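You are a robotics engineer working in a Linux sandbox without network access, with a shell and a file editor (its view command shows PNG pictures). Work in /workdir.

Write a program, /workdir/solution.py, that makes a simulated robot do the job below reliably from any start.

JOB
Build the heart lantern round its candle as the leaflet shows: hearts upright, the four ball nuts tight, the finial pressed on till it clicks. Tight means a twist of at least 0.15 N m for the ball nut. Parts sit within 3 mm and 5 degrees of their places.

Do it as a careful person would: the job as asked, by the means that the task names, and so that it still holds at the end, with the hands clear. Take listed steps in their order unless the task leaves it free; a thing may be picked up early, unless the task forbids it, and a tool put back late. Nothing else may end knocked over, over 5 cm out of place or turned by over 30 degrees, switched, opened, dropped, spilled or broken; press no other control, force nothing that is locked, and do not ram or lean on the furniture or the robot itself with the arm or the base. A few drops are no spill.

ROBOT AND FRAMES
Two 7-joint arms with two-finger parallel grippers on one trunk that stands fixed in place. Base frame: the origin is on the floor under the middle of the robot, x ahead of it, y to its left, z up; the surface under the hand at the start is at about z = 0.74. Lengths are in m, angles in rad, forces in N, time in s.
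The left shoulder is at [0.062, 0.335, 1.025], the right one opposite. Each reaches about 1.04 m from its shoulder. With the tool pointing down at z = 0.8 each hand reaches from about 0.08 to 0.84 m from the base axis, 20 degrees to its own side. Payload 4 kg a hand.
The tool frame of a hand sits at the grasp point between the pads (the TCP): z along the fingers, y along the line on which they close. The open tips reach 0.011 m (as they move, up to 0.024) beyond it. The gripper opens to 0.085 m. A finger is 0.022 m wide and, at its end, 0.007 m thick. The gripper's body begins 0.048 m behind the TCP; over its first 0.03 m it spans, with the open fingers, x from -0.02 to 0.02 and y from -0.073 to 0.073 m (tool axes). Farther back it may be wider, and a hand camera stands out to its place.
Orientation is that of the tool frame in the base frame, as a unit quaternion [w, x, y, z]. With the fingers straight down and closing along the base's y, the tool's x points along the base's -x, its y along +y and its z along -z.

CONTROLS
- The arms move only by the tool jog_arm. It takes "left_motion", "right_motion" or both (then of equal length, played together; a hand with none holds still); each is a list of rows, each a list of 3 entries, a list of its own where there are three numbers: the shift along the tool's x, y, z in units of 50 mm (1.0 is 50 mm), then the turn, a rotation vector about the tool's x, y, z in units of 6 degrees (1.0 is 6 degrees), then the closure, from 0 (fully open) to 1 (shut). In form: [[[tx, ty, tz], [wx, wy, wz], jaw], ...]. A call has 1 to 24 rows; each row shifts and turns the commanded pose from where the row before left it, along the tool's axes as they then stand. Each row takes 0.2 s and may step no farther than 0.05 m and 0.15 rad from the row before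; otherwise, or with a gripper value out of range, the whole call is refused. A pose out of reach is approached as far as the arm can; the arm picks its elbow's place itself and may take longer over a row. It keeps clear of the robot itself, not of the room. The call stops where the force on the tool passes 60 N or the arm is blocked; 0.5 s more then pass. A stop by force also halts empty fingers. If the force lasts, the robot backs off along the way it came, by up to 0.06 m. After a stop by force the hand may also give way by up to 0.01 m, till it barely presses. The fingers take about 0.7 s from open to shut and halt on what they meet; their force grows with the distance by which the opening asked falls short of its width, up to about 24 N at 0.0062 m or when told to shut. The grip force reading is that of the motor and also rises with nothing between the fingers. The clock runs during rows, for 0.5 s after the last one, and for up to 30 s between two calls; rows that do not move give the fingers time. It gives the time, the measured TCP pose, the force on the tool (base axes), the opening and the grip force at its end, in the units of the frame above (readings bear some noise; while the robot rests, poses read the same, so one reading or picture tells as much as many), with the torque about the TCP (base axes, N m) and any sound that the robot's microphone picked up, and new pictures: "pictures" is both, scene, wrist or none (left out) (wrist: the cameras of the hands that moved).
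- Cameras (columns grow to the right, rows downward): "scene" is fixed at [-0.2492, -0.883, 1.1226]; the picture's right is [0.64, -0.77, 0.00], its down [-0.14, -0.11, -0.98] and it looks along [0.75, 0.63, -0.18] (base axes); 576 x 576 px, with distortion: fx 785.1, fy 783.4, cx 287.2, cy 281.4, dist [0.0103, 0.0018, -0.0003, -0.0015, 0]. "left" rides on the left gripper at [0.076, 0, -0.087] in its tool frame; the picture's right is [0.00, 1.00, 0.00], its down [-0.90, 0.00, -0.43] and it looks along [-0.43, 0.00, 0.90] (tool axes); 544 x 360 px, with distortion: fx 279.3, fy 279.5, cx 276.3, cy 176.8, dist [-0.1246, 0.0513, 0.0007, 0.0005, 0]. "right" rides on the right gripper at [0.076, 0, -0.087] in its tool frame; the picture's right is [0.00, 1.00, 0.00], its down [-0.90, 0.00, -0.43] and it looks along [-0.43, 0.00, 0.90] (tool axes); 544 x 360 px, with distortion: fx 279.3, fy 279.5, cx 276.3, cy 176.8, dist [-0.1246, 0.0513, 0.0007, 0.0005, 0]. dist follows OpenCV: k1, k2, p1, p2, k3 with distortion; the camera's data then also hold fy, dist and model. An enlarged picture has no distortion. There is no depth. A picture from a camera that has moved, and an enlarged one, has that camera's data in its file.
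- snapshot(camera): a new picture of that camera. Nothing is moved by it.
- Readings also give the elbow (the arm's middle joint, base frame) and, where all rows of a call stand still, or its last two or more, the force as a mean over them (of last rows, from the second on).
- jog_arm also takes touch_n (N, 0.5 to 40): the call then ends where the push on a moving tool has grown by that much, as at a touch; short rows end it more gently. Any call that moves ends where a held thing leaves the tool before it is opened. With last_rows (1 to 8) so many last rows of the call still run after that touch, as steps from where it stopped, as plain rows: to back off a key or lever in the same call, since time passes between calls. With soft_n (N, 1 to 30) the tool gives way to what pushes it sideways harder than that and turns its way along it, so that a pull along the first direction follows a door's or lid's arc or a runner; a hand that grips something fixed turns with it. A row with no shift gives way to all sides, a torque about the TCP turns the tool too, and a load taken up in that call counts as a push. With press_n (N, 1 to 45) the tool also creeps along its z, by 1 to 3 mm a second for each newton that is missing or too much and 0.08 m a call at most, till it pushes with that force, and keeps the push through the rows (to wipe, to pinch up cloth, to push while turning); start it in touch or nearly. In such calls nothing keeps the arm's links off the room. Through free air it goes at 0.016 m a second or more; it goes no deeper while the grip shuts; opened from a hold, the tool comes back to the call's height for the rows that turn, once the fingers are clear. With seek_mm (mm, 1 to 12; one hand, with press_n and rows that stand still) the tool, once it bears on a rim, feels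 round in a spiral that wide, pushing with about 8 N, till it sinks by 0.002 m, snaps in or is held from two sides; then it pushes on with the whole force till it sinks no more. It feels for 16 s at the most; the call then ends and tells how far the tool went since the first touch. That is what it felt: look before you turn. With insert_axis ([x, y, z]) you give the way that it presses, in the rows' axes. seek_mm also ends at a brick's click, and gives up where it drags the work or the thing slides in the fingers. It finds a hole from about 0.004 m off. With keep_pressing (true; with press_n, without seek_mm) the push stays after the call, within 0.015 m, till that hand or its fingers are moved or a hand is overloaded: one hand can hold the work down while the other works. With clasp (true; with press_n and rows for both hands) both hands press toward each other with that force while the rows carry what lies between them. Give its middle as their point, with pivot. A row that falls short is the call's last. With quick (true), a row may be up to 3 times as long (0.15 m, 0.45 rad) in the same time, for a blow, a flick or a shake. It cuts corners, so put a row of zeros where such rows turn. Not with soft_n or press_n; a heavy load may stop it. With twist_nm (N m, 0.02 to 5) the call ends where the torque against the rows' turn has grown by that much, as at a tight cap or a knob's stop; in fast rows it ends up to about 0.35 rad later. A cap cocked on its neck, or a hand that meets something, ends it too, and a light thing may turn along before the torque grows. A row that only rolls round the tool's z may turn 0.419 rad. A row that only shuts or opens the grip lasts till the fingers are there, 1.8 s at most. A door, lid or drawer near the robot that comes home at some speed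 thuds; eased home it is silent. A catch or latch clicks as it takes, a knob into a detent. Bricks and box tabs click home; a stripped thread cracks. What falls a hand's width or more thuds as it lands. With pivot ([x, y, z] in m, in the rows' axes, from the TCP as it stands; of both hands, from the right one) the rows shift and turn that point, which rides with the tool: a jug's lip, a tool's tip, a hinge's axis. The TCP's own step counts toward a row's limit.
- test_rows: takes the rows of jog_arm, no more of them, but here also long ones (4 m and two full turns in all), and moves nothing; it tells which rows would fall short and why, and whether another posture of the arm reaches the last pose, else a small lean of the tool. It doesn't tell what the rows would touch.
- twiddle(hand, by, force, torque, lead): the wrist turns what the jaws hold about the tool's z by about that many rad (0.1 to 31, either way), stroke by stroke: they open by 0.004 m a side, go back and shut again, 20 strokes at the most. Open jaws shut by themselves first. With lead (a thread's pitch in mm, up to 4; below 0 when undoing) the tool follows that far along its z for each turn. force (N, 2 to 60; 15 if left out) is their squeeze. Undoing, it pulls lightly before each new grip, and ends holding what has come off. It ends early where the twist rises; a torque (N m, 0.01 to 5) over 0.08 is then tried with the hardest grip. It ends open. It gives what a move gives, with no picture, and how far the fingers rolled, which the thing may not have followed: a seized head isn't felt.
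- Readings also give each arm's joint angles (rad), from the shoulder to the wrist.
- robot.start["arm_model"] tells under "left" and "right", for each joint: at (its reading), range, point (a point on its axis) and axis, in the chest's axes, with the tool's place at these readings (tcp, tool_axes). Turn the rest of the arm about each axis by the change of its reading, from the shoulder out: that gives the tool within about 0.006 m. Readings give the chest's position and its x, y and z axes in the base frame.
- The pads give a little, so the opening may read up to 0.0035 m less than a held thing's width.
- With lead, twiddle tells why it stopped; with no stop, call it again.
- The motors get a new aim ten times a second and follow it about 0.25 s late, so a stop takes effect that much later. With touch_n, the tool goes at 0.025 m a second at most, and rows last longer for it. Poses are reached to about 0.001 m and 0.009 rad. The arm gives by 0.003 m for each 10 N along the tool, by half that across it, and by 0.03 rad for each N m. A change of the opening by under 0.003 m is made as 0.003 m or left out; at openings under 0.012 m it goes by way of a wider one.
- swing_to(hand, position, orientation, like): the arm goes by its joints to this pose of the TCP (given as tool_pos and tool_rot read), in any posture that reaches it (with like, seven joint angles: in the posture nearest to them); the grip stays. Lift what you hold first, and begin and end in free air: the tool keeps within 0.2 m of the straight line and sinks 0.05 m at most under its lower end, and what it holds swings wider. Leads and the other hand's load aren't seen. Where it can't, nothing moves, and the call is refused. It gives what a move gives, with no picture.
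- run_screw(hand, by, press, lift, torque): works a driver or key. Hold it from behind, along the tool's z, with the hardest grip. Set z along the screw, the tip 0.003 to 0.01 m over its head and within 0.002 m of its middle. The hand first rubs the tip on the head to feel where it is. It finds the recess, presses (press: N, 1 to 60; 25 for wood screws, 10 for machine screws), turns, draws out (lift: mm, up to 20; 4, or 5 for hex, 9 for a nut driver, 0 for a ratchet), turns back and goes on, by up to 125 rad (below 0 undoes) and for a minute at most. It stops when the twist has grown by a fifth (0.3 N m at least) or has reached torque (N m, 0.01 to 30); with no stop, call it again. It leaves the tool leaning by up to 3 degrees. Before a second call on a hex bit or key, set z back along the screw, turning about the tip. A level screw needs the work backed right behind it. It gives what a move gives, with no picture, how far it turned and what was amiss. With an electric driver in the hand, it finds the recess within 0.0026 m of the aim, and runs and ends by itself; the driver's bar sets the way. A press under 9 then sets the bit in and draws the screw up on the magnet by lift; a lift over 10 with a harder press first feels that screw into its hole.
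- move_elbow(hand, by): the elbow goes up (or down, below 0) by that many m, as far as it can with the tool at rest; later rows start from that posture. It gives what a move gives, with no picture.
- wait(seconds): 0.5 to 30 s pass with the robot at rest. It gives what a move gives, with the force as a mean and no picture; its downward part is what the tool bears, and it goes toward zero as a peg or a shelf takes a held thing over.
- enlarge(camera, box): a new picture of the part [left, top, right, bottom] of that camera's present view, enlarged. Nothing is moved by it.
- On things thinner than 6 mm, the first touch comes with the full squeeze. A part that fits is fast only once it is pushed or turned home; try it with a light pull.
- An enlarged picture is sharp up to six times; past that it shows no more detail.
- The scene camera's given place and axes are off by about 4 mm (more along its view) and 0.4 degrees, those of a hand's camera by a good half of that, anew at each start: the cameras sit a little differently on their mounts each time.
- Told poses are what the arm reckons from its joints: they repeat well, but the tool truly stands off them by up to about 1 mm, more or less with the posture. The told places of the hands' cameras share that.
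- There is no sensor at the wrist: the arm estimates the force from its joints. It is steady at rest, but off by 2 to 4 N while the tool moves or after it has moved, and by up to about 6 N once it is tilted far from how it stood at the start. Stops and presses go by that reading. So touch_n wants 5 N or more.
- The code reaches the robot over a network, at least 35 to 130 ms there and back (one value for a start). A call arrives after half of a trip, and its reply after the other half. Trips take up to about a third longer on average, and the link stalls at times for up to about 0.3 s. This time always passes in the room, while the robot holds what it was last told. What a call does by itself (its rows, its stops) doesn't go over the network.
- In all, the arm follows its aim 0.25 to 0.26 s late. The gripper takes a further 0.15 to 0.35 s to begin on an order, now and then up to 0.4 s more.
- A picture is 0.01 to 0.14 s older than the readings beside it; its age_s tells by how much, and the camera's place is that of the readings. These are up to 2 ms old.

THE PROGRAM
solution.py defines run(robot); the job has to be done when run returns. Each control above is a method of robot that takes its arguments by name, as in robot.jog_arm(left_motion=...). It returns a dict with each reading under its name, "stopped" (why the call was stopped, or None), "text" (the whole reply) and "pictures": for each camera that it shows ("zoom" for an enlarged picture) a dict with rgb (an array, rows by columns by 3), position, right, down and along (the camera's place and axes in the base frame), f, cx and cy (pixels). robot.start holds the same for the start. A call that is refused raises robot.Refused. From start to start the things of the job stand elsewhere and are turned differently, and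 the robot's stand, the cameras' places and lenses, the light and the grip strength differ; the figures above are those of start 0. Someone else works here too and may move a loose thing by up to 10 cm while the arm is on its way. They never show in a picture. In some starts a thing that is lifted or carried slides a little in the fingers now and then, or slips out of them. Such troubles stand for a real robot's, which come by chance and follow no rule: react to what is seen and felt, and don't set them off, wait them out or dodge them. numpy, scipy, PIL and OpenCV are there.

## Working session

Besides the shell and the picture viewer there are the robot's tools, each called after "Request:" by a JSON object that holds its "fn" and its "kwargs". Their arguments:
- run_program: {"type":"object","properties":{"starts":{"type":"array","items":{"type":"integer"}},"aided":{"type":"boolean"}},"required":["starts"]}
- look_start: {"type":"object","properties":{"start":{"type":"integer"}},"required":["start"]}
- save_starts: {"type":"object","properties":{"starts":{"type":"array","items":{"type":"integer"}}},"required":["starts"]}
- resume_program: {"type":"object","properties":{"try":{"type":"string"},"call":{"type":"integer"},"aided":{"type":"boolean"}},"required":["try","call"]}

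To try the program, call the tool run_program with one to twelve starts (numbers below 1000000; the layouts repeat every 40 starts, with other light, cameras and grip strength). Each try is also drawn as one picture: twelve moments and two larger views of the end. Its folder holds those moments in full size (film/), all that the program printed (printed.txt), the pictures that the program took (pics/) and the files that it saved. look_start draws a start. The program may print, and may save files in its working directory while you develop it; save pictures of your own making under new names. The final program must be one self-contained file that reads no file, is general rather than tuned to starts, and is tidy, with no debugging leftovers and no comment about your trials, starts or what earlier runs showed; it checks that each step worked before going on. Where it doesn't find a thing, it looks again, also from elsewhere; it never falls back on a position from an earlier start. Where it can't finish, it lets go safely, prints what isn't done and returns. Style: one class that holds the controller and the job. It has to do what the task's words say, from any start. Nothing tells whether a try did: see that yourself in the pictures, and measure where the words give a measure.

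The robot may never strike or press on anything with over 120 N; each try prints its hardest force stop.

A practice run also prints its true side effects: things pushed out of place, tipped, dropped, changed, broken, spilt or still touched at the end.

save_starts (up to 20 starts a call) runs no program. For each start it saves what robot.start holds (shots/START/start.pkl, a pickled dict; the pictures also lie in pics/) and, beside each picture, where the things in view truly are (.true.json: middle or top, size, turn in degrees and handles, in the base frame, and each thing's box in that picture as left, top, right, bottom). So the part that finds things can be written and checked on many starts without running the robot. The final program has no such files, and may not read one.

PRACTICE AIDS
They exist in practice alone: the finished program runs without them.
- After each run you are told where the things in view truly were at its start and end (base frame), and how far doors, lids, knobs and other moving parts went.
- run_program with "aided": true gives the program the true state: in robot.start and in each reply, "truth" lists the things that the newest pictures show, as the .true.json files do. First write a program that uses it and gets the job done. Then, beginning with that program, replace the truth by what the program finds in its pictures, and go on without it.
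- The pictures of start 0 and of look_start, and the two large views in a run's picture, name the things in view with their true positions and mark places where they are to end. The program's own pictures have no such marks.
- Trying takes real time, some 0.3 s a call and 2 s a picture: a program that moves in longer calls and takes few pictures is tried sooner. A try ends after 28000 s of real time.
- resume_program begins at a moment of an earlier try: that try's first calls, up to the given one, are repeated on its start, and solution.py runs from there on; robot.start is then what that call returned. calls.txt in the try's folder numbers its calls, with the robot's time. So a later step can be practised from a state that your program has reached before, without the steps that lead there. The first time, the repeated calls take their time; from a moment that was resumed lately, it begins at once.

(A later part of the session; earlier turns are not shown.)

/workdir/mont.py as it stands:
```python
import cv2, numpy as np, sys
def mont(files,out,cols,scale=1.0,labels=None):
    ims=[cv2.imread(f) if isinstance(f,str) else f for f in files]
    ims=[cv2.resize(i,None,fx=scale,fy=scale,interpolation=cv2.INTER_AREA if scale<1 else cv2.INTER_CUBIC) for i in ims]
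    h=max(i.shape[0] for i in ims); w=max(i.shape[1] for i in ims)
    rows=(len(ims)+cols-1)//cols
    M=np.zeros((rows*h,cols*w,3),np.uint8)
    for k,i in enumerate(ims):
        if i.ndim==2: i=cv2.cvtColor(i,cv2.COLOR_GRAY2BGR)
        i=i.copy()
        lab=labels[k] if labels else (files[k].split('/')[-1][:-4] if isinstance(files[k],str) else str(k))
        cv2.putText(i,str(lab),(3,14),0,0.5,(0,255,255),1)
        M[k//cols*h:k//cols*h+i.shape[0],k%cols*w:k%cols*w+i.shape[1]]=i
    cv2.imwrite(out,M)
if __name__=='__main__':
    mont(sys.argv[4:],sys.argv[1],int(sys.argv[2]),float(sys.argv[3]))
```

```bash
cd /workdir; cat ck.py mock.py | head -150
```

```text
import pickle
from lantern import *
np.set_printoptions(suppress=True,precision=3,linewidth=200)
def load(name):
    s=LanternBuilder.__new__(LanternBuilder); s.__dict__.update(pickle.load(open('/workdir/runs/%s/ckpt_%s.pkl'%tuple(name.split('/')),'rb')))
    s.chest=frame(s.reading["chest position"],np.array(s.reading["chest axes"]).T)
    s.wall=s.fixtures[1][0][1,3]
    s.__dict__.setdefault("shunned",[]); s.__dict__.setdefault("sounds","")
    for t in s.things:
        t.__dict__.setdefault("lost",False)
        if not hasattr(t,'on'): t.on=s.one('base') if t.built else None
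    return s
import pickle,sys,traceback
from lantern import *
import ck
def brief(T): return f"({T[0,3]*1e3:.0f},{T[1,3]*1e3:.0f},{T[2,3]*1e3:.0f}) y{np.degrees(yaw_of(T)):.0f} t{np.degrees(min(tilt_of(T),np.pi-tilt_of(T))):.0f}"
class Mock(LanternBuilder):
    loud=False; want=0
    def __init__(s,name):
        s.__dict__.update(ck.load(name).__dict__); s.robot=SimpleNamespace(Refused=KeyError); s.bias={h:np.zeros(3) for h in HANDS}; s.seen=dict(s.aim); s.P=dict(s.aim); s.rows=0; s.step='x'; s.done=[]; s.notes=[]
        for h in HANDS: s.sync(h)
    def sync(s,h):
        P=s.P[h]; s.reading[h+'_tool_pos']=P[:3,3].copy(); x,y,z,w=Rotation.from_matrix(P[:3,:3]).as_quat(); s.reading[h+'_tool_rot']=[w,x,y,z]
        s.reading[h+'_joint angles']=s.posture(h,P); s.reading[h+'_elbow']=s.shoulder[h]+.4*UP
    def call(s,control,**a):
        r={'stopped':None,'heard':'snap' if 'press_n' in a else None}
        s.sounds+=r['heard'] or ''
        if control=='twiddle': r.update({'stopped':'rose to the torque','fingers rolled':a['by']}); s.reading[a['hand']+'_grip_width']=.032
        for h in HANDS:
            for t,w,j in a.get(h+'_motion',[]):
                s.P[h]=s.P[h]@frame(np.array(t)*.05,turn(np.array(w)*6*DEG)); s.rows+=1
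                q=s.posture(h,s.P[h])
                if s.slack(h,s.P[h])<-.006 or abs(q[5])<.15 or abs(q[4])>2.4 or abs(q[5])>2.08 or abs(q[3])>2.5 or abs(q[6])>2.95: print('   !!reach',h,brief(s.P[h]),q.round(2),round(s.slack(h,s.P[h]),3),[f.name for f in traceback.extract_stack()][-6:-2])
                s.reading[h+'_grip_width']=(1-j)*OPENING if j<1 else (girth(s.held[h].kind,inverse(s.held[h].grip)) if s.held[h] else s.want)
            s.sync(h)
            if s.loud and h+'_motion' in a: print('  ',h[0],brief(s.P[h]),s.posture(h,s.P[h]).round(1))
        return r
    def feel(s,hand,goal,force=8):
        t=s.held[hand]; who=sys._getframe(1).f_code.co_name
        if who=='set_on_stud': goal=raised(goal,.008)
        if who=='insert': goal=raised(goal,.002 if s.held[hand].kind=='post' else .006)
        if who=='walk_round': goal=raised(goal,.015)
        if who=='drag': goal=raised(goal,.022)
        if who=='fit_panel': goal=raised(goal,.009)
        if who=='lift_by_rim': s.want=.01
        if who=='hand_over': s.want=.013
        s.move(hand,goal); return 0
    def plan(s,hand,thing,goals,holds=None):
        out=LanternBuilder.plan(s,hand,thing,goals,holds)
        if out[1] is not None: s.want=girth(thing.kind,out[1])-.001
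        return out
    def spot(s,*a): pass
    def put_aside(s,t): s.notes.append('aside '+t.kind); LanternBuilder.put_aside(s,t)
    def meeting(s,t,h):
        p=LanternBuilder.meeting(s,t,h); print("   meet",*[brief(p@x) for x in h]); return p
    def turn_over(s,t,a,b,h):
        p=t.pose; s.picks=[]; LanternBuilder.turn_over(s,t,a,b,h); print('   turn',t.kind,round(np.degrees(tilt_of(a))),brief(p),'|',' > '.join(s.picks))
    def set_jaw(s,h,w):
        getattr(s,'picks',[]).append(f'{brief(s.aim[h])} s{s.strain(h,s.aim[h]):.2f}'); return LanternBuilder.set_jaw(s,h,w)
    def look(s,hand): return SimpleNamespace(tool=s.P[hand])
    def sight(s,hand,*a,**k): s.seen[hand]=s.P[hand]; return s.held[hand].grip,1
    def find_stud(s,hand,seat): return (s.one('base').pose@seat)[:3,3]
    def examine(s,nut):
        if not all(s.reaches('left',p) for p in s.round_views(nut)) or s.clearance(s.round_views(nut),s.body(.04),[nut])<.02: s.put_aside(nut); print('   aside')
        s.use('left')
        for p in s.round_views(nut): s.approach('left',p)
        if not hasattr(nut,'ex'):
            nut.ex=1
            if s.tilts: t=s.tilts.pop(); nut.pose=frame([*nut.pose[:2,3],s.surface(nut.pose[:3,3])],yaw=np.random.rand()*6)@tipped(t*DEG)
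if __name__=='__main__':
    for name in sys.argv[1:]:
        s=Mock(name); s.tilts=[120,130,160]; print(name)
        for nm,step,*a in s.steps()[13:]:
            try: step(*a)
            except Trouble as e: print('  ',nm,e); break
        else: s.withdraw(); print('  ok',s.rows)
```

```bash
cd /workdir && grep -n -A14 "finial dropped" runs/052_start300/log.txt | cut -c1-220 | head -60; tail -30 runs/052_start306/printed.txt | cut -c1-220; python3 mont.py v/a.png 3 0.9 runs/052_start300/pics/343_zoom.png runs/052_start300/pics/347_zoom.png runs/052_start300/pics/351_zoom.png runs/052_start306/pics/378_zoom.png runs/052_start306/pics/382_zoom.png runs/052_start306/pics/385_zoom.png; ls runs/052_start300/pics | grep png | tail -40 | tr '\n' ' '; ls runs/052_start306/pics | grep png | tail -60 | tr '\n' ' '
```

```text
392:  TROUBLE #338 finial dropped on purpose at (549.2,-126.4,975.2) y8.3 t66.2 | fit_finial>hand_over>carry>settle>travel
393-== CKPT trouble3 call 339 t 567.3 real 951
394-  #340 t569 l  (550.8,-117.4,1082.1) y100.5 t26.8 F [-0.1, -1.6, -0.4] Mz 0.06 w49.6 q-0.1,-2.3    
395-  #341 t573 l  (450.1,386.3,1079.1) y0.2 t0.3 F [-0.3, -1.3, 0.2] Mz 0.12 w49.6 q-0.2,0.1    
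396-  #342 t574 r  (449.8,-385.9,1109.6) y-0.0 t0.3 F [-0.3, 1.0, 0.8] Mz -0.05 w56.0 q0.3,0.2    
397-  #343 t576 r  (499.5,-247.1,1109.3) y-0.1 t25.4 F [0.3, 0.6, 0.9] Mz -0.02 w56.0 q0.1,-0.3    
398-  #345 t577 r  (499.0,-246.8,1109.4) y-0.1 t25.5 F [0.4, 0.7, 0.8] Mz -0.01 w56.0 q0.1,-0.3    
399-  #346 t578 r  (418.9,-126.7,1109.9) y-0.1 t25.5 F [0.6, 0.1, 0.2] Mz 0.05 w56.0 q-0.2,-0.8    
400-  #348 t580 r  (498.8,-6.7,1109.8) y0.2 t25.3 F [0.1, 2.3, -1.4] Mz -0.13 w56.0 q-0.2,-0.9    
401-  #349 t581 r  (498.4,-6.4,1111.0) y0.2 t25.3 F [-1.8, 1.8, -0.8] Mz -0.09 w56.0 q-0.2,-0.9    
402-  #351 t584 r  (499.2,-341.2,1109.5) y0.0 t25.4 F [-1.5, 3.8, -0.9] Mz -0.1 w56.0 q0.2,0.1    
403-  #352 t585 r  (499.3,-340.9,1109.4) y0.0 t25.4 F [-1.4, 3.8, -1.0] Mz -0.1 w56.0 q0.2,0.1    
404-  #354 t586 r  (499.3,-340.4,1109.6) y0.0 t25.4 F [-1.4, 3.7, -1.0] Mz -0.11 w56.0 q0.2,0.1    
405-  #355 t588 r  (420.1,-220.8,1109.4) y0.2 t25.4 F [1.1, 1.2, -1.2] Mz 0.07 w56.0 q-0.1,-0.5    
406-  #357 t589 r  (420.0,-220.7,1109.7) y0.2 t25.3 F [1.0, 1.3, -1.3] Mz 0.06 w56.0 q-0.1,-0.5    
{'cup': [0.36], 'candle': [None], 'post': [None, None, None, None], 'roof': [None], 'finial': [0.76]}
  #89 t155 l  (504.0,166.3,926.0) y-3.7 t0.3 F [0.4, 1.0, 0.3] Mz -0.09 w66.5 q-0.0,-0.3    {'heard': 'thud'}
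  TROUBLE #90 cup dropped on purpose at (503.9,166.0,890.0) y-48.7 t0.1 | fit_part>insert>carry>settle>travel
  fit10 mouth_side #110 (528.3,152.8,739.5) y-67.9 t2.0 d [0. 0. 0.] q0.00
  RECOVERED cup #91-110 (503.9,166.0,904.5) y-48.7 t0.1 -> (528.6,152.4,754.0) y112.1 t2.0
  RECOVERED cup #140-158 (645.0,130.0,767.0) y165.0 t90.0 -> (638.1,131.1,767.5) y165.0 t89.8
  RECOVERED cup #188-207 (535.0,280.0,769.5) y135.0 t0.0 -> (536.1,280.8,769.5) y-52.1 t0.0
  fit53 spot #334 (578.4,182.2,747.0) y46.9 t87.7 d [ 0.1 -0.6  0. ] q0.19
  TROUBLE #334 the finial isn't where it was | stage>shift>take>grasp>spot
  RECOVERED finial #335-353 (574.0,181.0,747.0) y70.0 t87.7 -> (580.9,177.5,747.0) y15.2 t87.7
  #364 t618 l  (521.1,256.7,928.1) y90.3 t45.8 F [0.6, 1.0, -1.3] Mz -0.18 w49.5 q-0.0,-0.8    {'heard': 'thud'}
  TROUBLE #365 finial dropped on purpose at (520.0,244.3,915.8) y-0.0 t46.1 | fit_finial>hand_over>carry>settle>travel
  fit56 confirm #393 (455.6,294.6,762.0) y146.7 t87.7 d [-0.2  0.1  0. ] q0.38
  fit57 confirm #421 (455.3,294.8,761.6) y147.4 t87.7 d [-0.5 -0.2 -0.4] q0.36
  TROUBLE #486 the finial wasn't found again | regroup>regroup>_recover>recover>hunt
GAVE UP in the finial
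== CKPT trouble call 489 t 763.6 real 1249
== CKPT end call 493 t 769.7 real 1256
362_zoom.png 372_zoom.png 380_zoom.png 381_scene.png 386_zoom.png 389_zoom.png 392_zoom.png 395_zoom.png 398_zoom.png 401_zoom.png 407_zoom.png 410_zoom.png 413_zoom.png 418_zoom.png 421_zoom.png 424_zoom.png 429_zoom.png 432_zoom.png 434_zoom.png 440_zoom.png 443_zoom.png 446_zoom.png 451_zoom.png 454_zoom.png 457_zoom.png 462_zoom.png 465_zoom.png 468_zoom.png 474_zoom.png 477_zoom.png 480_zoom.png 483_zoom.png 486_zoom.png 489_zoom.png 492_zoom.png 495_zoom.png 498_zoom.png 499_scene.png 500_left.png 501_right.png 329_zoom.png 337_zoom.png 346_zoom.png 347_zoom.png 357_zoom.png 360_zoom.png 368_zoom.png 378_zoom.png 379_scene.png 382_zoom.png 385_zoom.png 388_zoom.png 391_zoom.png 394_zoom.png 397_zoom.png 402_zoom.png 410_zoom.png 411_scene.png 414_zoom.png 417_zoom.png 420_zoom.png 423_zoom.png 426_zoom.png 429_zoom.png 432_zoom.png 436_zoom.png 439_zoom.png 442_zoom.png 445_zoom.png 448_zoom.png 451_zoom.png 454_zoom.png 457_zoom.png 460_zoom.png 465_zoom.png 468_zoom.png 471_zoom.png 474_zoom.png 477_zoom.png 480_zoom.png 483_zoom.png 486_zoom.png 489_zoom.png 492_zoom.png 496_zoom.png 501_zoom.png 504_zoom.png 507_zoom.png 510_zoom.png 513_zoom.png 516_zoom.png 519_zoom.png 522_zoom.png 525_zoom.png 528_zoom.png 531_zoom.png 535_zoom.png 536_scene.png 537_left.png 538_right.png 
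```

View /workdir/v/a.png

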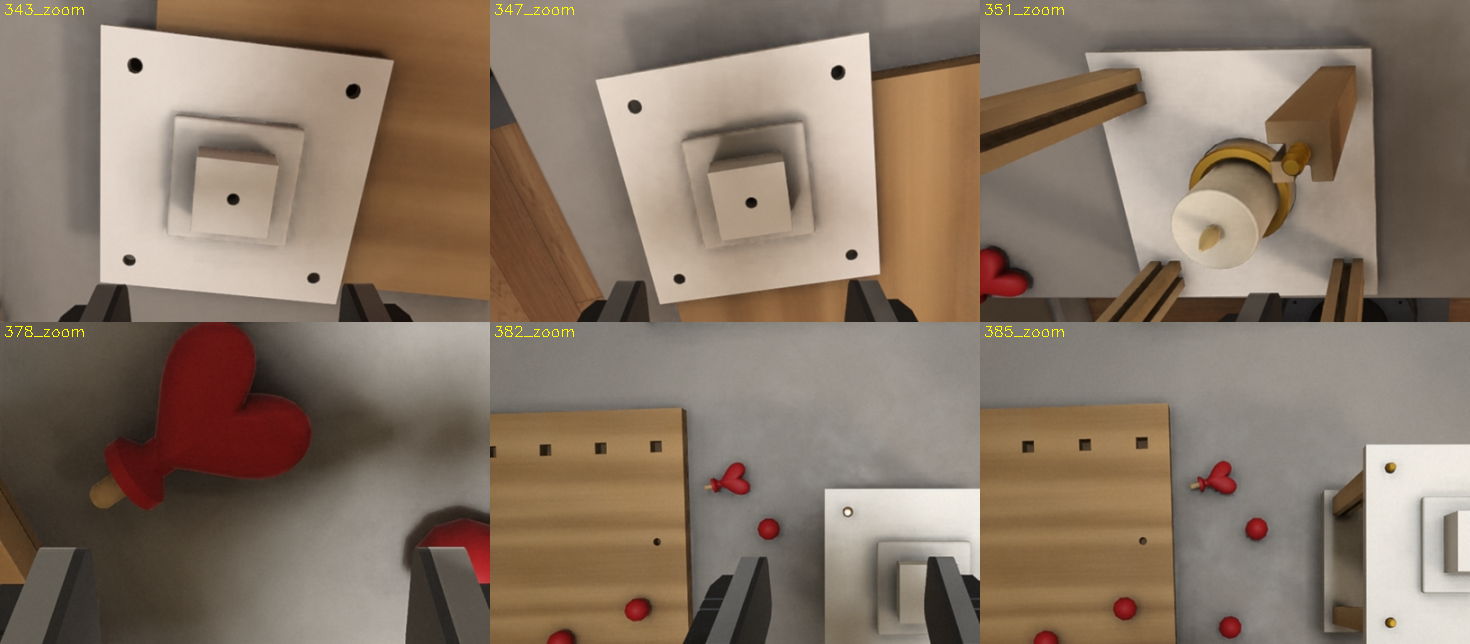

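```bash
cd /workdir && python3 mont.py v/a.png 3 0.9 runs/052_start300/pics/381_scene.png runs/052_start300/pics/386_zoom.png runs/052_start300/pics/389_zoom.png runs/052_start300/pics/392_zoom.png runs/052_start306/pics/411_scene.png runs/052_start306/pics/414_zoom.png runs/052_start306/pics/417_zoom.png runs/052_start306/pics/420_zoom.png runs/052_start306/pics/432_zoom.png runs/052_start306/pics/436_zoom.png runs/052_start306/pics/439_zoom.png runs/052_start306/pics/442_zoom.png
```

```text
(no output)
```

View /workdir/v/a.png

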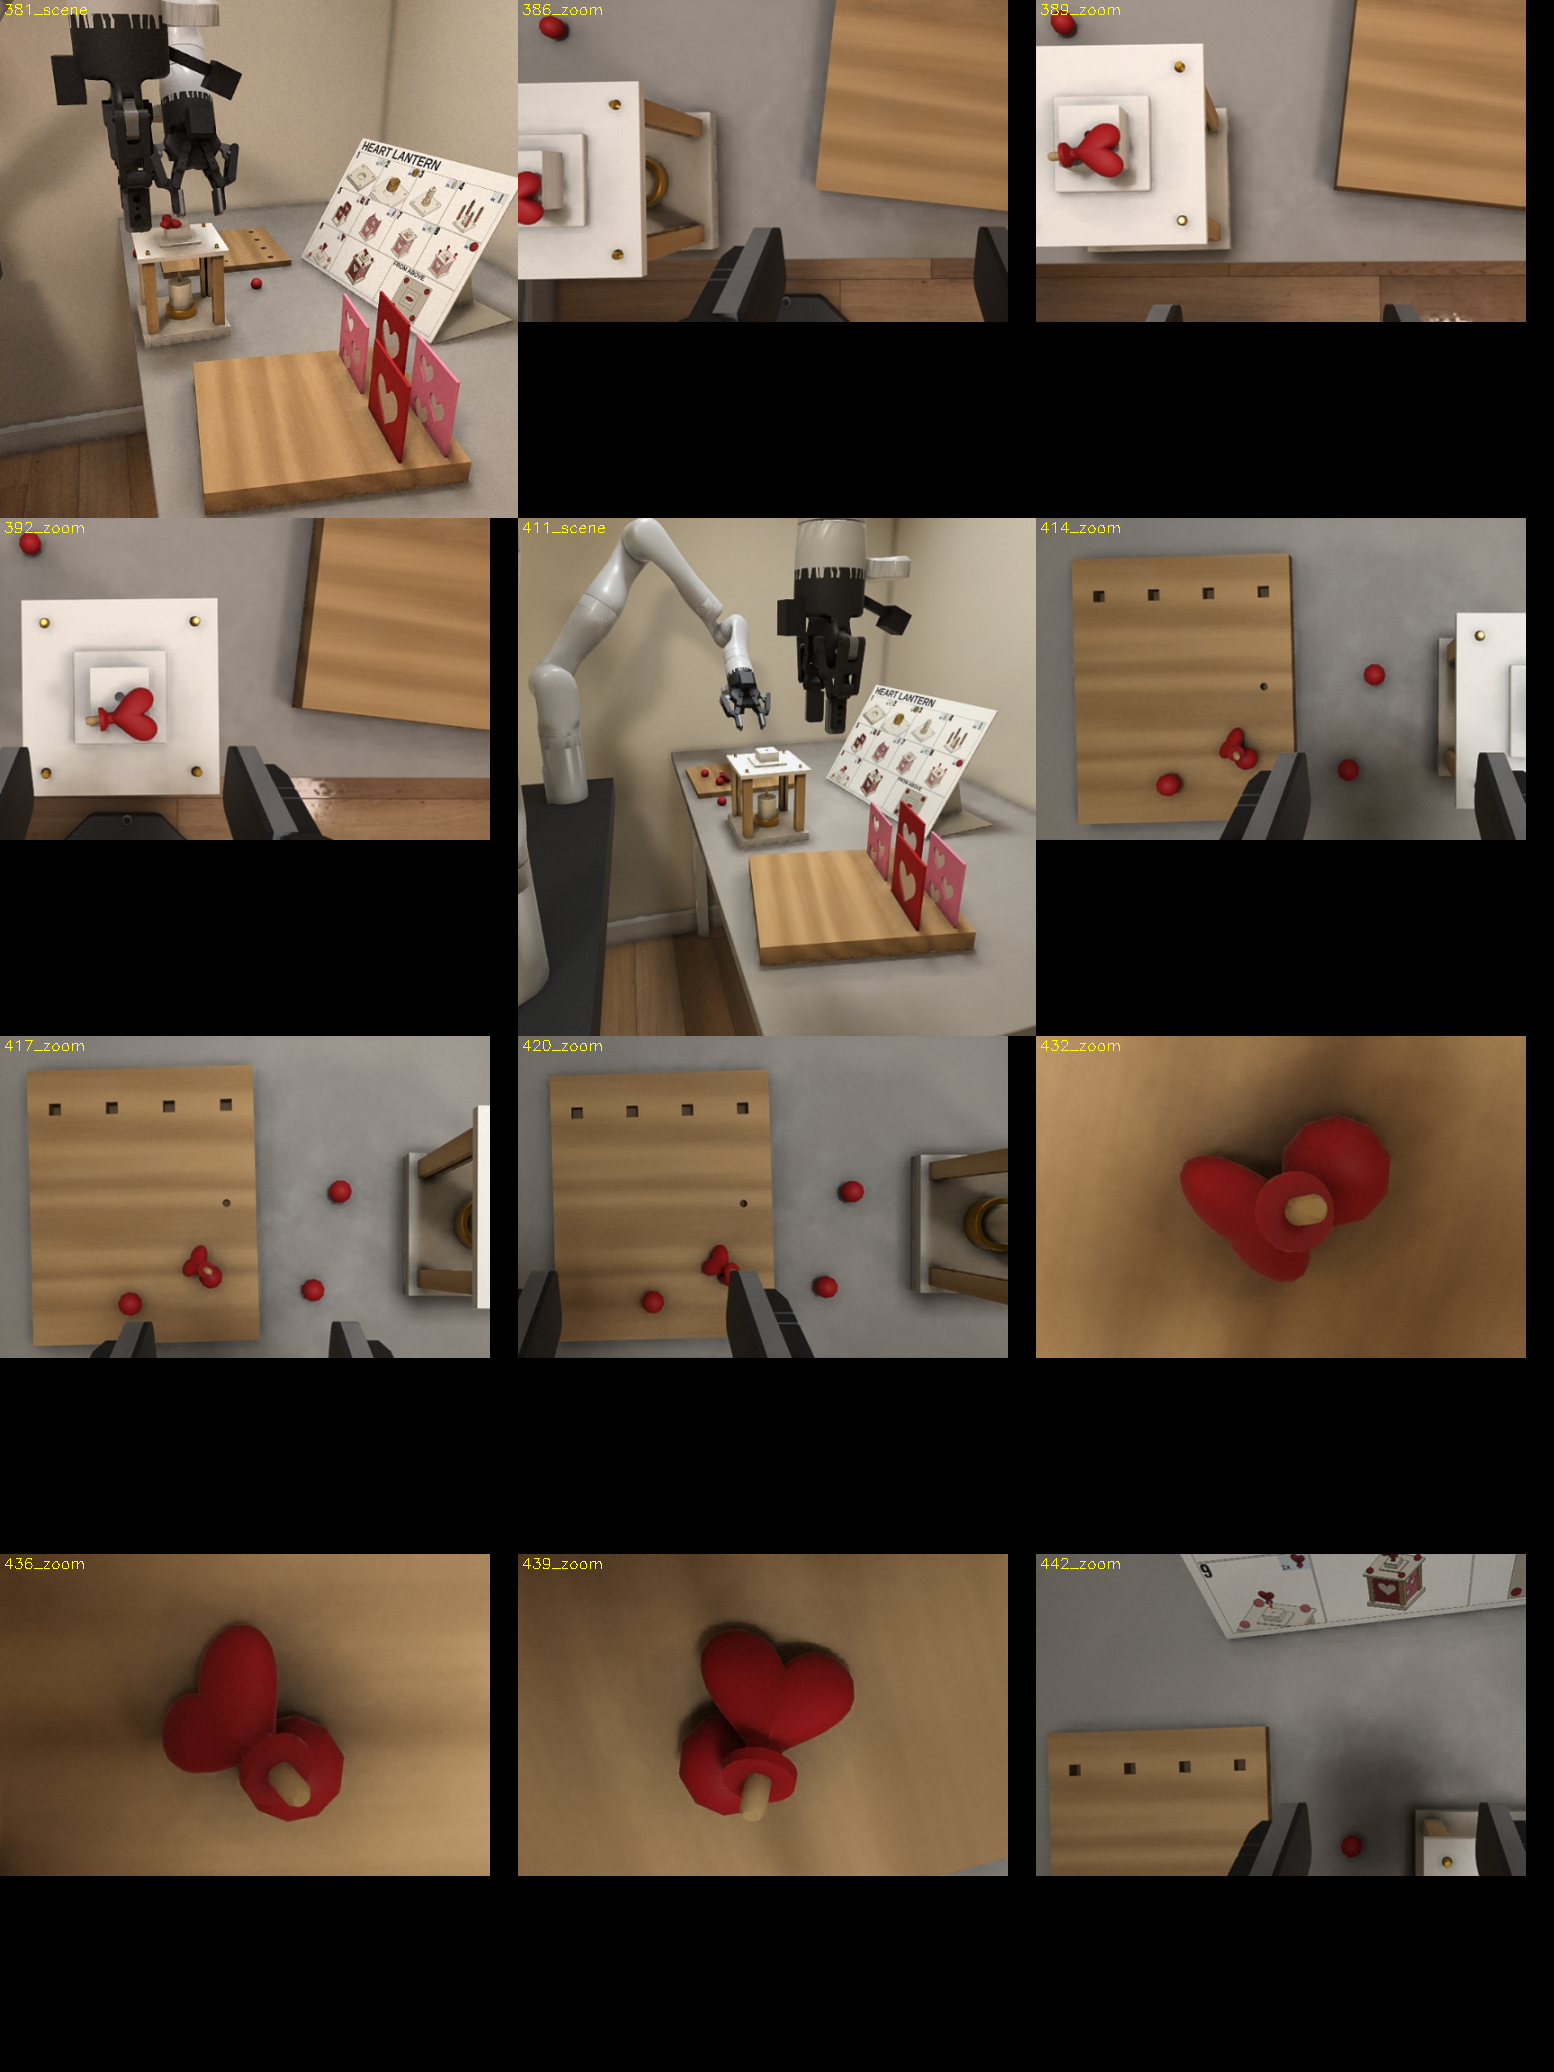

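```bash
cd /workdir && for r in runs/052_start*; do echo $r; grep "'touch_n': 15" $r/log.txt | cut -c1-150; done | head -90
```

```text
runs/052_start300
  #125 t208 l  (477.6,-58.0,886.9) y-89.2 t9.0 F [-0.2, -0.4, 2.2] Mz -0.01 w18.0 q-0.3,0.8  {'touch_n': 15}  
  #141 t230 l  (588.1,-56.7,897.7) y-89.4 t5.8 F [-0.3, -1.0, -0.8] Mz 0.05 w18.0 q-0.3,0.9  {'touch_n': 15} STOP 4: touch 
  #147 t236 l  (587.7,-56.7,886.7) y-89.0 t5.4 F [-0.7, -0.8, 2.6] Mz 0.04 w18.0 q-0.3,0.9  {'touch_n': 15}  
  #251 t434 l  (586.5,54.3,886.1) y-89.0 t0.3 F [0.1, 0.1, 4.5] Mz 0.06 w18.0 q-0.3,0.9  {'touch_n': 15}  
  #269 t464 l  (475.2,53.8,886.4) y-89.2 t5.7 F [-1.2, 0.0, 5.7] Mz -0.06 w18.0 q-0.4,0.9  {'touch_n': 15}  
runs/052_start301
  #168 t268 l  (433.3,-65.8,888.3) y-0.1 t0.3 F [-0.5, 0.7, 9.9] Mz 0.23 w18.0 q0.1,-0.8  {'touch_n': 15}  
  #174 t274 l  (434.2,-64.5,887.8) y-0.1 t0.2 F [-2.8, -0.7, 6.3] Mz 0.12 w18.0 q0.1,-0.8  {'touch_n': 15}  
  #392 t721 l  (544.0,-66.3,885.5) y-90.4 t0.2 F [-0.3, 2.1, 4.9] Mz -0.12 w18.0 q-0.5,0.7  {'touch_n': 15}  
  #531 t995 l  (544.0,44.4,886.1) y0.5 t0.3 F [-1.6, 2.4, 5.8] Mz 0.11 w18.0 q-0.1,-0.6  {'touch_n': 15}  
  #548 t1021 l  (434.1,45.2,886.0) y-90.3 t0.1 F [-0.9, 4.3, 5.6] Mz 0.16 w18.0 q-0.4,0.7  {'touch_n': 15}  
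runs/052_start302
  #265 t470 l  (445.0,-54.0,885.4) y0.3 t0.3 F [-0.9, 0.2, 5.0] Mz 0.06 w18.0 q0.1,-0.7  {'touch_n': 15}  
  #283 t495 l  (555.2,-54.3,886.0) y-89.5 t0.7 F [-0.9, 0.7, 4.0] Mz 0.08 w18.0 q-0.2,0.8  {'touch_n': 15}  
  #299 t518 l  (554.6,56.3,885.9) y0.3 t0.1 F [-0.3, 1.2, 3.4] Mz 0.05 w18.0 q0.1,-0.5  {'touch_n': 15}  
  #395 t713 l  (444.7,55.7,886.5) y0.3 t0.2 F [-1.2, 1.4, 5.4] Mz 0.13 w18.0 q0.1,-0.6  {'touch_n': 15}  
runs/052_start303
  #311 t569 l  (476.6,-66.7,886.5) y-89.8 t0.2 F [0.4, 1.0, 2.6] Mz 0.01 w18.1 q-0.3,0.6  {'touch_n': 15}  
  #329 t594 l  (587.4,-67.3,886.3) y-90.4 t0.7 F [-0.5, 0.5, 2.4] Mz 0.04 w18.1 q-0.3,0.8  {'touch_n': 15}  
  #474 t878 l  (586.9,42.6,886.1) y1.3 t0.5 F [-1.4, 0.3, 3.7] Mz 0.11 w18.1 q0.2,-0.4  {'touch_n': 15}  
  #491 t904 l  (477.7,43.3,886.1) y-89.7 t0.2 F [-1.7, 1.3, 4.2] Mz 0.1 w18.1 q-0.2,0.9  {'touch_n': 15}  
runs/052_start304
  #314 t576 l  (443.7,-53.4,886.1) y-0.8 t0.1 F [-2.4, -0.9, 6.3] Mz -0.05 w17.9 q0.1,-0.7  {'touch_n': 15}  
  #332 t600 l  (554.4,-55.8,886.5) y-91.1 t0.5 F [-0.2, 0.0, 5.5] Mz -0.09 w17.9 q-0.2,0.8  {'touch_n': 15}  
  #412 t762 l  (555.3,55.5,886.6) y-0.5 t0.2 F [-0.1, 1.7, 5.2] Mz -0.12 w17.9 q0.2,-0.4  {'touch_n': 15}  
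  #429 t788 l  (444.9,58.3,885.6) y-90.5 t0.3 F [-0.5, 0.4, 5.4] Mz -0.02 w17.9 q-0.1,0.9  {'touch_n': 15}  
runs/052_start305
  #205 t340 l  (436.9,-55.1,886.4) y-0.1 t0.3 F [0.2, 0.5, 7.3] Mz 0.13 w18.0 q0.0,-0.8  {'touch_n': 15}  
  #302 t539 l  (547.0,-55.3,886.1) y-91.0 t0.3 F [0.7, -1.1, 4.6] Mz 0.16 w18.0 q-0.1,0.9  {'touch_n': 15}  
  #320 t563 l  (547.4,55.1,885.6) y0.5 t0.5 F [-1.5, -0.9, 5.1] Mz 0.23 w18.0 q0.2,-0.4  {'touch_n': 15}  
  #365 t649 l  (438.1,55.0,887.1) y-90.3 t0.0 F [-0.1, -0.3, 7.2] Mz 0.12 w18.0 q-0.2,0.8  {'touch_n': 15}  
runs/052_start306
  #254 t452 l  (436.2,-46.4,886.6) y-0.1 t0.2 F [-1.1, 0.8, 5.2] Mz 0.03 w18.0 q-0.1,-0.9  {'touch_n': 15}  
  #272 t477 l  (547.3,-48.6,885.0) y-90.5 t0.9 F [-2.2, 1.1, 2.8] Mz -0.1 w18.0 q-0.4,0.7  {'touch_n': 15}  
  #290 t501 l  (547.4,61.8,885.9) y0.6 t0.2 F [-2.5, 1.8, 5.6] Mz -0.01 w18.0 q-0.2,-0.6  {'touch_n': 15}  
  #307 t529 l  (438.9,63.0,886.0) y-89.9 t0.1 F [-1.1, 0.3, 5.0] Mz 0.01 w18.0 q-0.5,0.7  {'touch_n': 15}  
runs/052_start307
  #181 t287 l  (473.5,-52.5,887.8) y-90.7 t8.1 F [-1.3, -0.5, 3.6] Mz 0.08 w17.9 q-0.3,0.8  {'touch_n': 15}  
  #199 t311 l  (584.4,-55.4,899.1) y-91.3 t0.4 F [-1.1, -0.9, 0.1] Mz 0.11 w17.9 q-0.2,0.9  {'touch_n': 15} STOP 4: touch 
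  #205 t316 l  (584.1,-55.6,887.3) y-91.6 t0.5 F [0.5, 0.3, 3.6] Mz 0.12 w17.9 q-0.2,0.9  {'touch_n': 15}  
  #458 t840 l  (584.6,57.2,887.1) y-90.6 t0.2 F [-1.4, -1.4, 4.0] Mz 0.06 w17.9 q-0.2,1.0  {'touch_n': 15}  
  #476 t869 l  (475.0,57.4,885.3) y-90.6 t0.3 F [-2.1, 0.6, 2.6] Mz 0.2 w17.9 q-0.2,0.9  {'touch_n': 15}  
runs/052_start308
  #214 t368 l  (433.5,-56.6,885.5) y-0.3 t0.0 F [-1.1, 0.0, 7.1] Mz 0.16 w18.1 q0.1,-0.7  {'touch_n': 15}  
  #230 t392 l  (544.3,-57.1,885.7) y-90.5 t0.4 F [-1.1, -1.3, 3.9] Mz 0.24 w18.1 q-0.2,0.8  {'touch_n': 15}  
  #248 t420 l  (544.3,52.5,886.2) y0.3 t0.2 F [-1.2, 0.7, 6.7] Mz 0.16 w18.1 q0.0,-0.5  {'touch_n': 15}  
  #265 t448 l  (435.9,54.4,885.8) y-90.2 t0.0 F [-0.7, 0.3, 4.1] Mz 0.2 w18.1 q-0.3,0.8  {'touch_n': 15}  
runs/052_start309
  #166 t279 l  (434.4,-46.1,885.3) y-0.1 t0.1 F [-2.5, 0.5, 6.5] Mz 0.27 w17.9 q-0.2,-0.9  {'touch_n': 15}  
  #261 t472 l  (545.0,-46.5,886.0) y0.2 t0.7 F [-2.4, 0.1, 4.6] Mz 0.22 w17.9 q0.0,-0.7  {'touch_n': 15}  
  #279 t498 l  (543.3,63.9,885.3) y0.5 t0.4 F [-2.3, -0.5, 5.1] Mz 0.18 w17.9 q-0.0,-0.5  {'touch_n': 15}  
  #296 t526 l  (434.0,64.4,886.1) y-90.2 t0.2 F [-2.2, 1.3, 7.3] Mz 0.14 w17.9 q-0.4,0.7  {'touch_n': 15}  
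runs/052_start310
  #212 t362 l  (470.9,-55.9,885.6) y0.0 t0.1 F [-1.0, 0.3, 4.8] Mz -0.15 w18.0 q0.2,-0.7  {'touch_n': 15}  
runs/052_start311
  #198 t330 l  (447.2,-55.8,915.9) y-0.4 t2.1 F [-0.8, 0.8, 0.4] Mz 0.14 w17.9 q-0.2,-0.8  {'touch_n': 15} STOP 4: touch 
  #204 t336 l  (444.0,-56.4,904.4) y0.1 t1.2 F [-0.9, 0.5, 6.6] Mz 0.16 w17.9 q-0.1,-0.9  {'touch_n': 15}  
  #220 t360 l  (553.9,-55.6,884.7) y-90.2 t0.2 F [-2.3, -1.1, 5.2] Mz 0.08 w17.9 q-0.5,0.7  {'touch_n': 15}  
  #236 t385 l  (555.0,53.7,897.4) y-0.5 t0.2 F [-1.1, 0.1, 4.9] Mz 0.09 w17.9 q-0.2,-0.6  {'touch_n': 15}  
  #259 t418 l  (445.1,55.1,914.8) y-90.3 t2.0 F [-0.8, 0.2, 1.5] Mz 0.12 w17.9 q-0.5,0.7  {'touch_n': 15} STOP 4: touch 
  #267 t425 l  (445.0,51.9,903.1) y-94.9 t2.6 F [-0.4, 0.5, 5.6] Mz 0.05 w17.9 q-0.6,0.7  {'touch_n': 15}  
```

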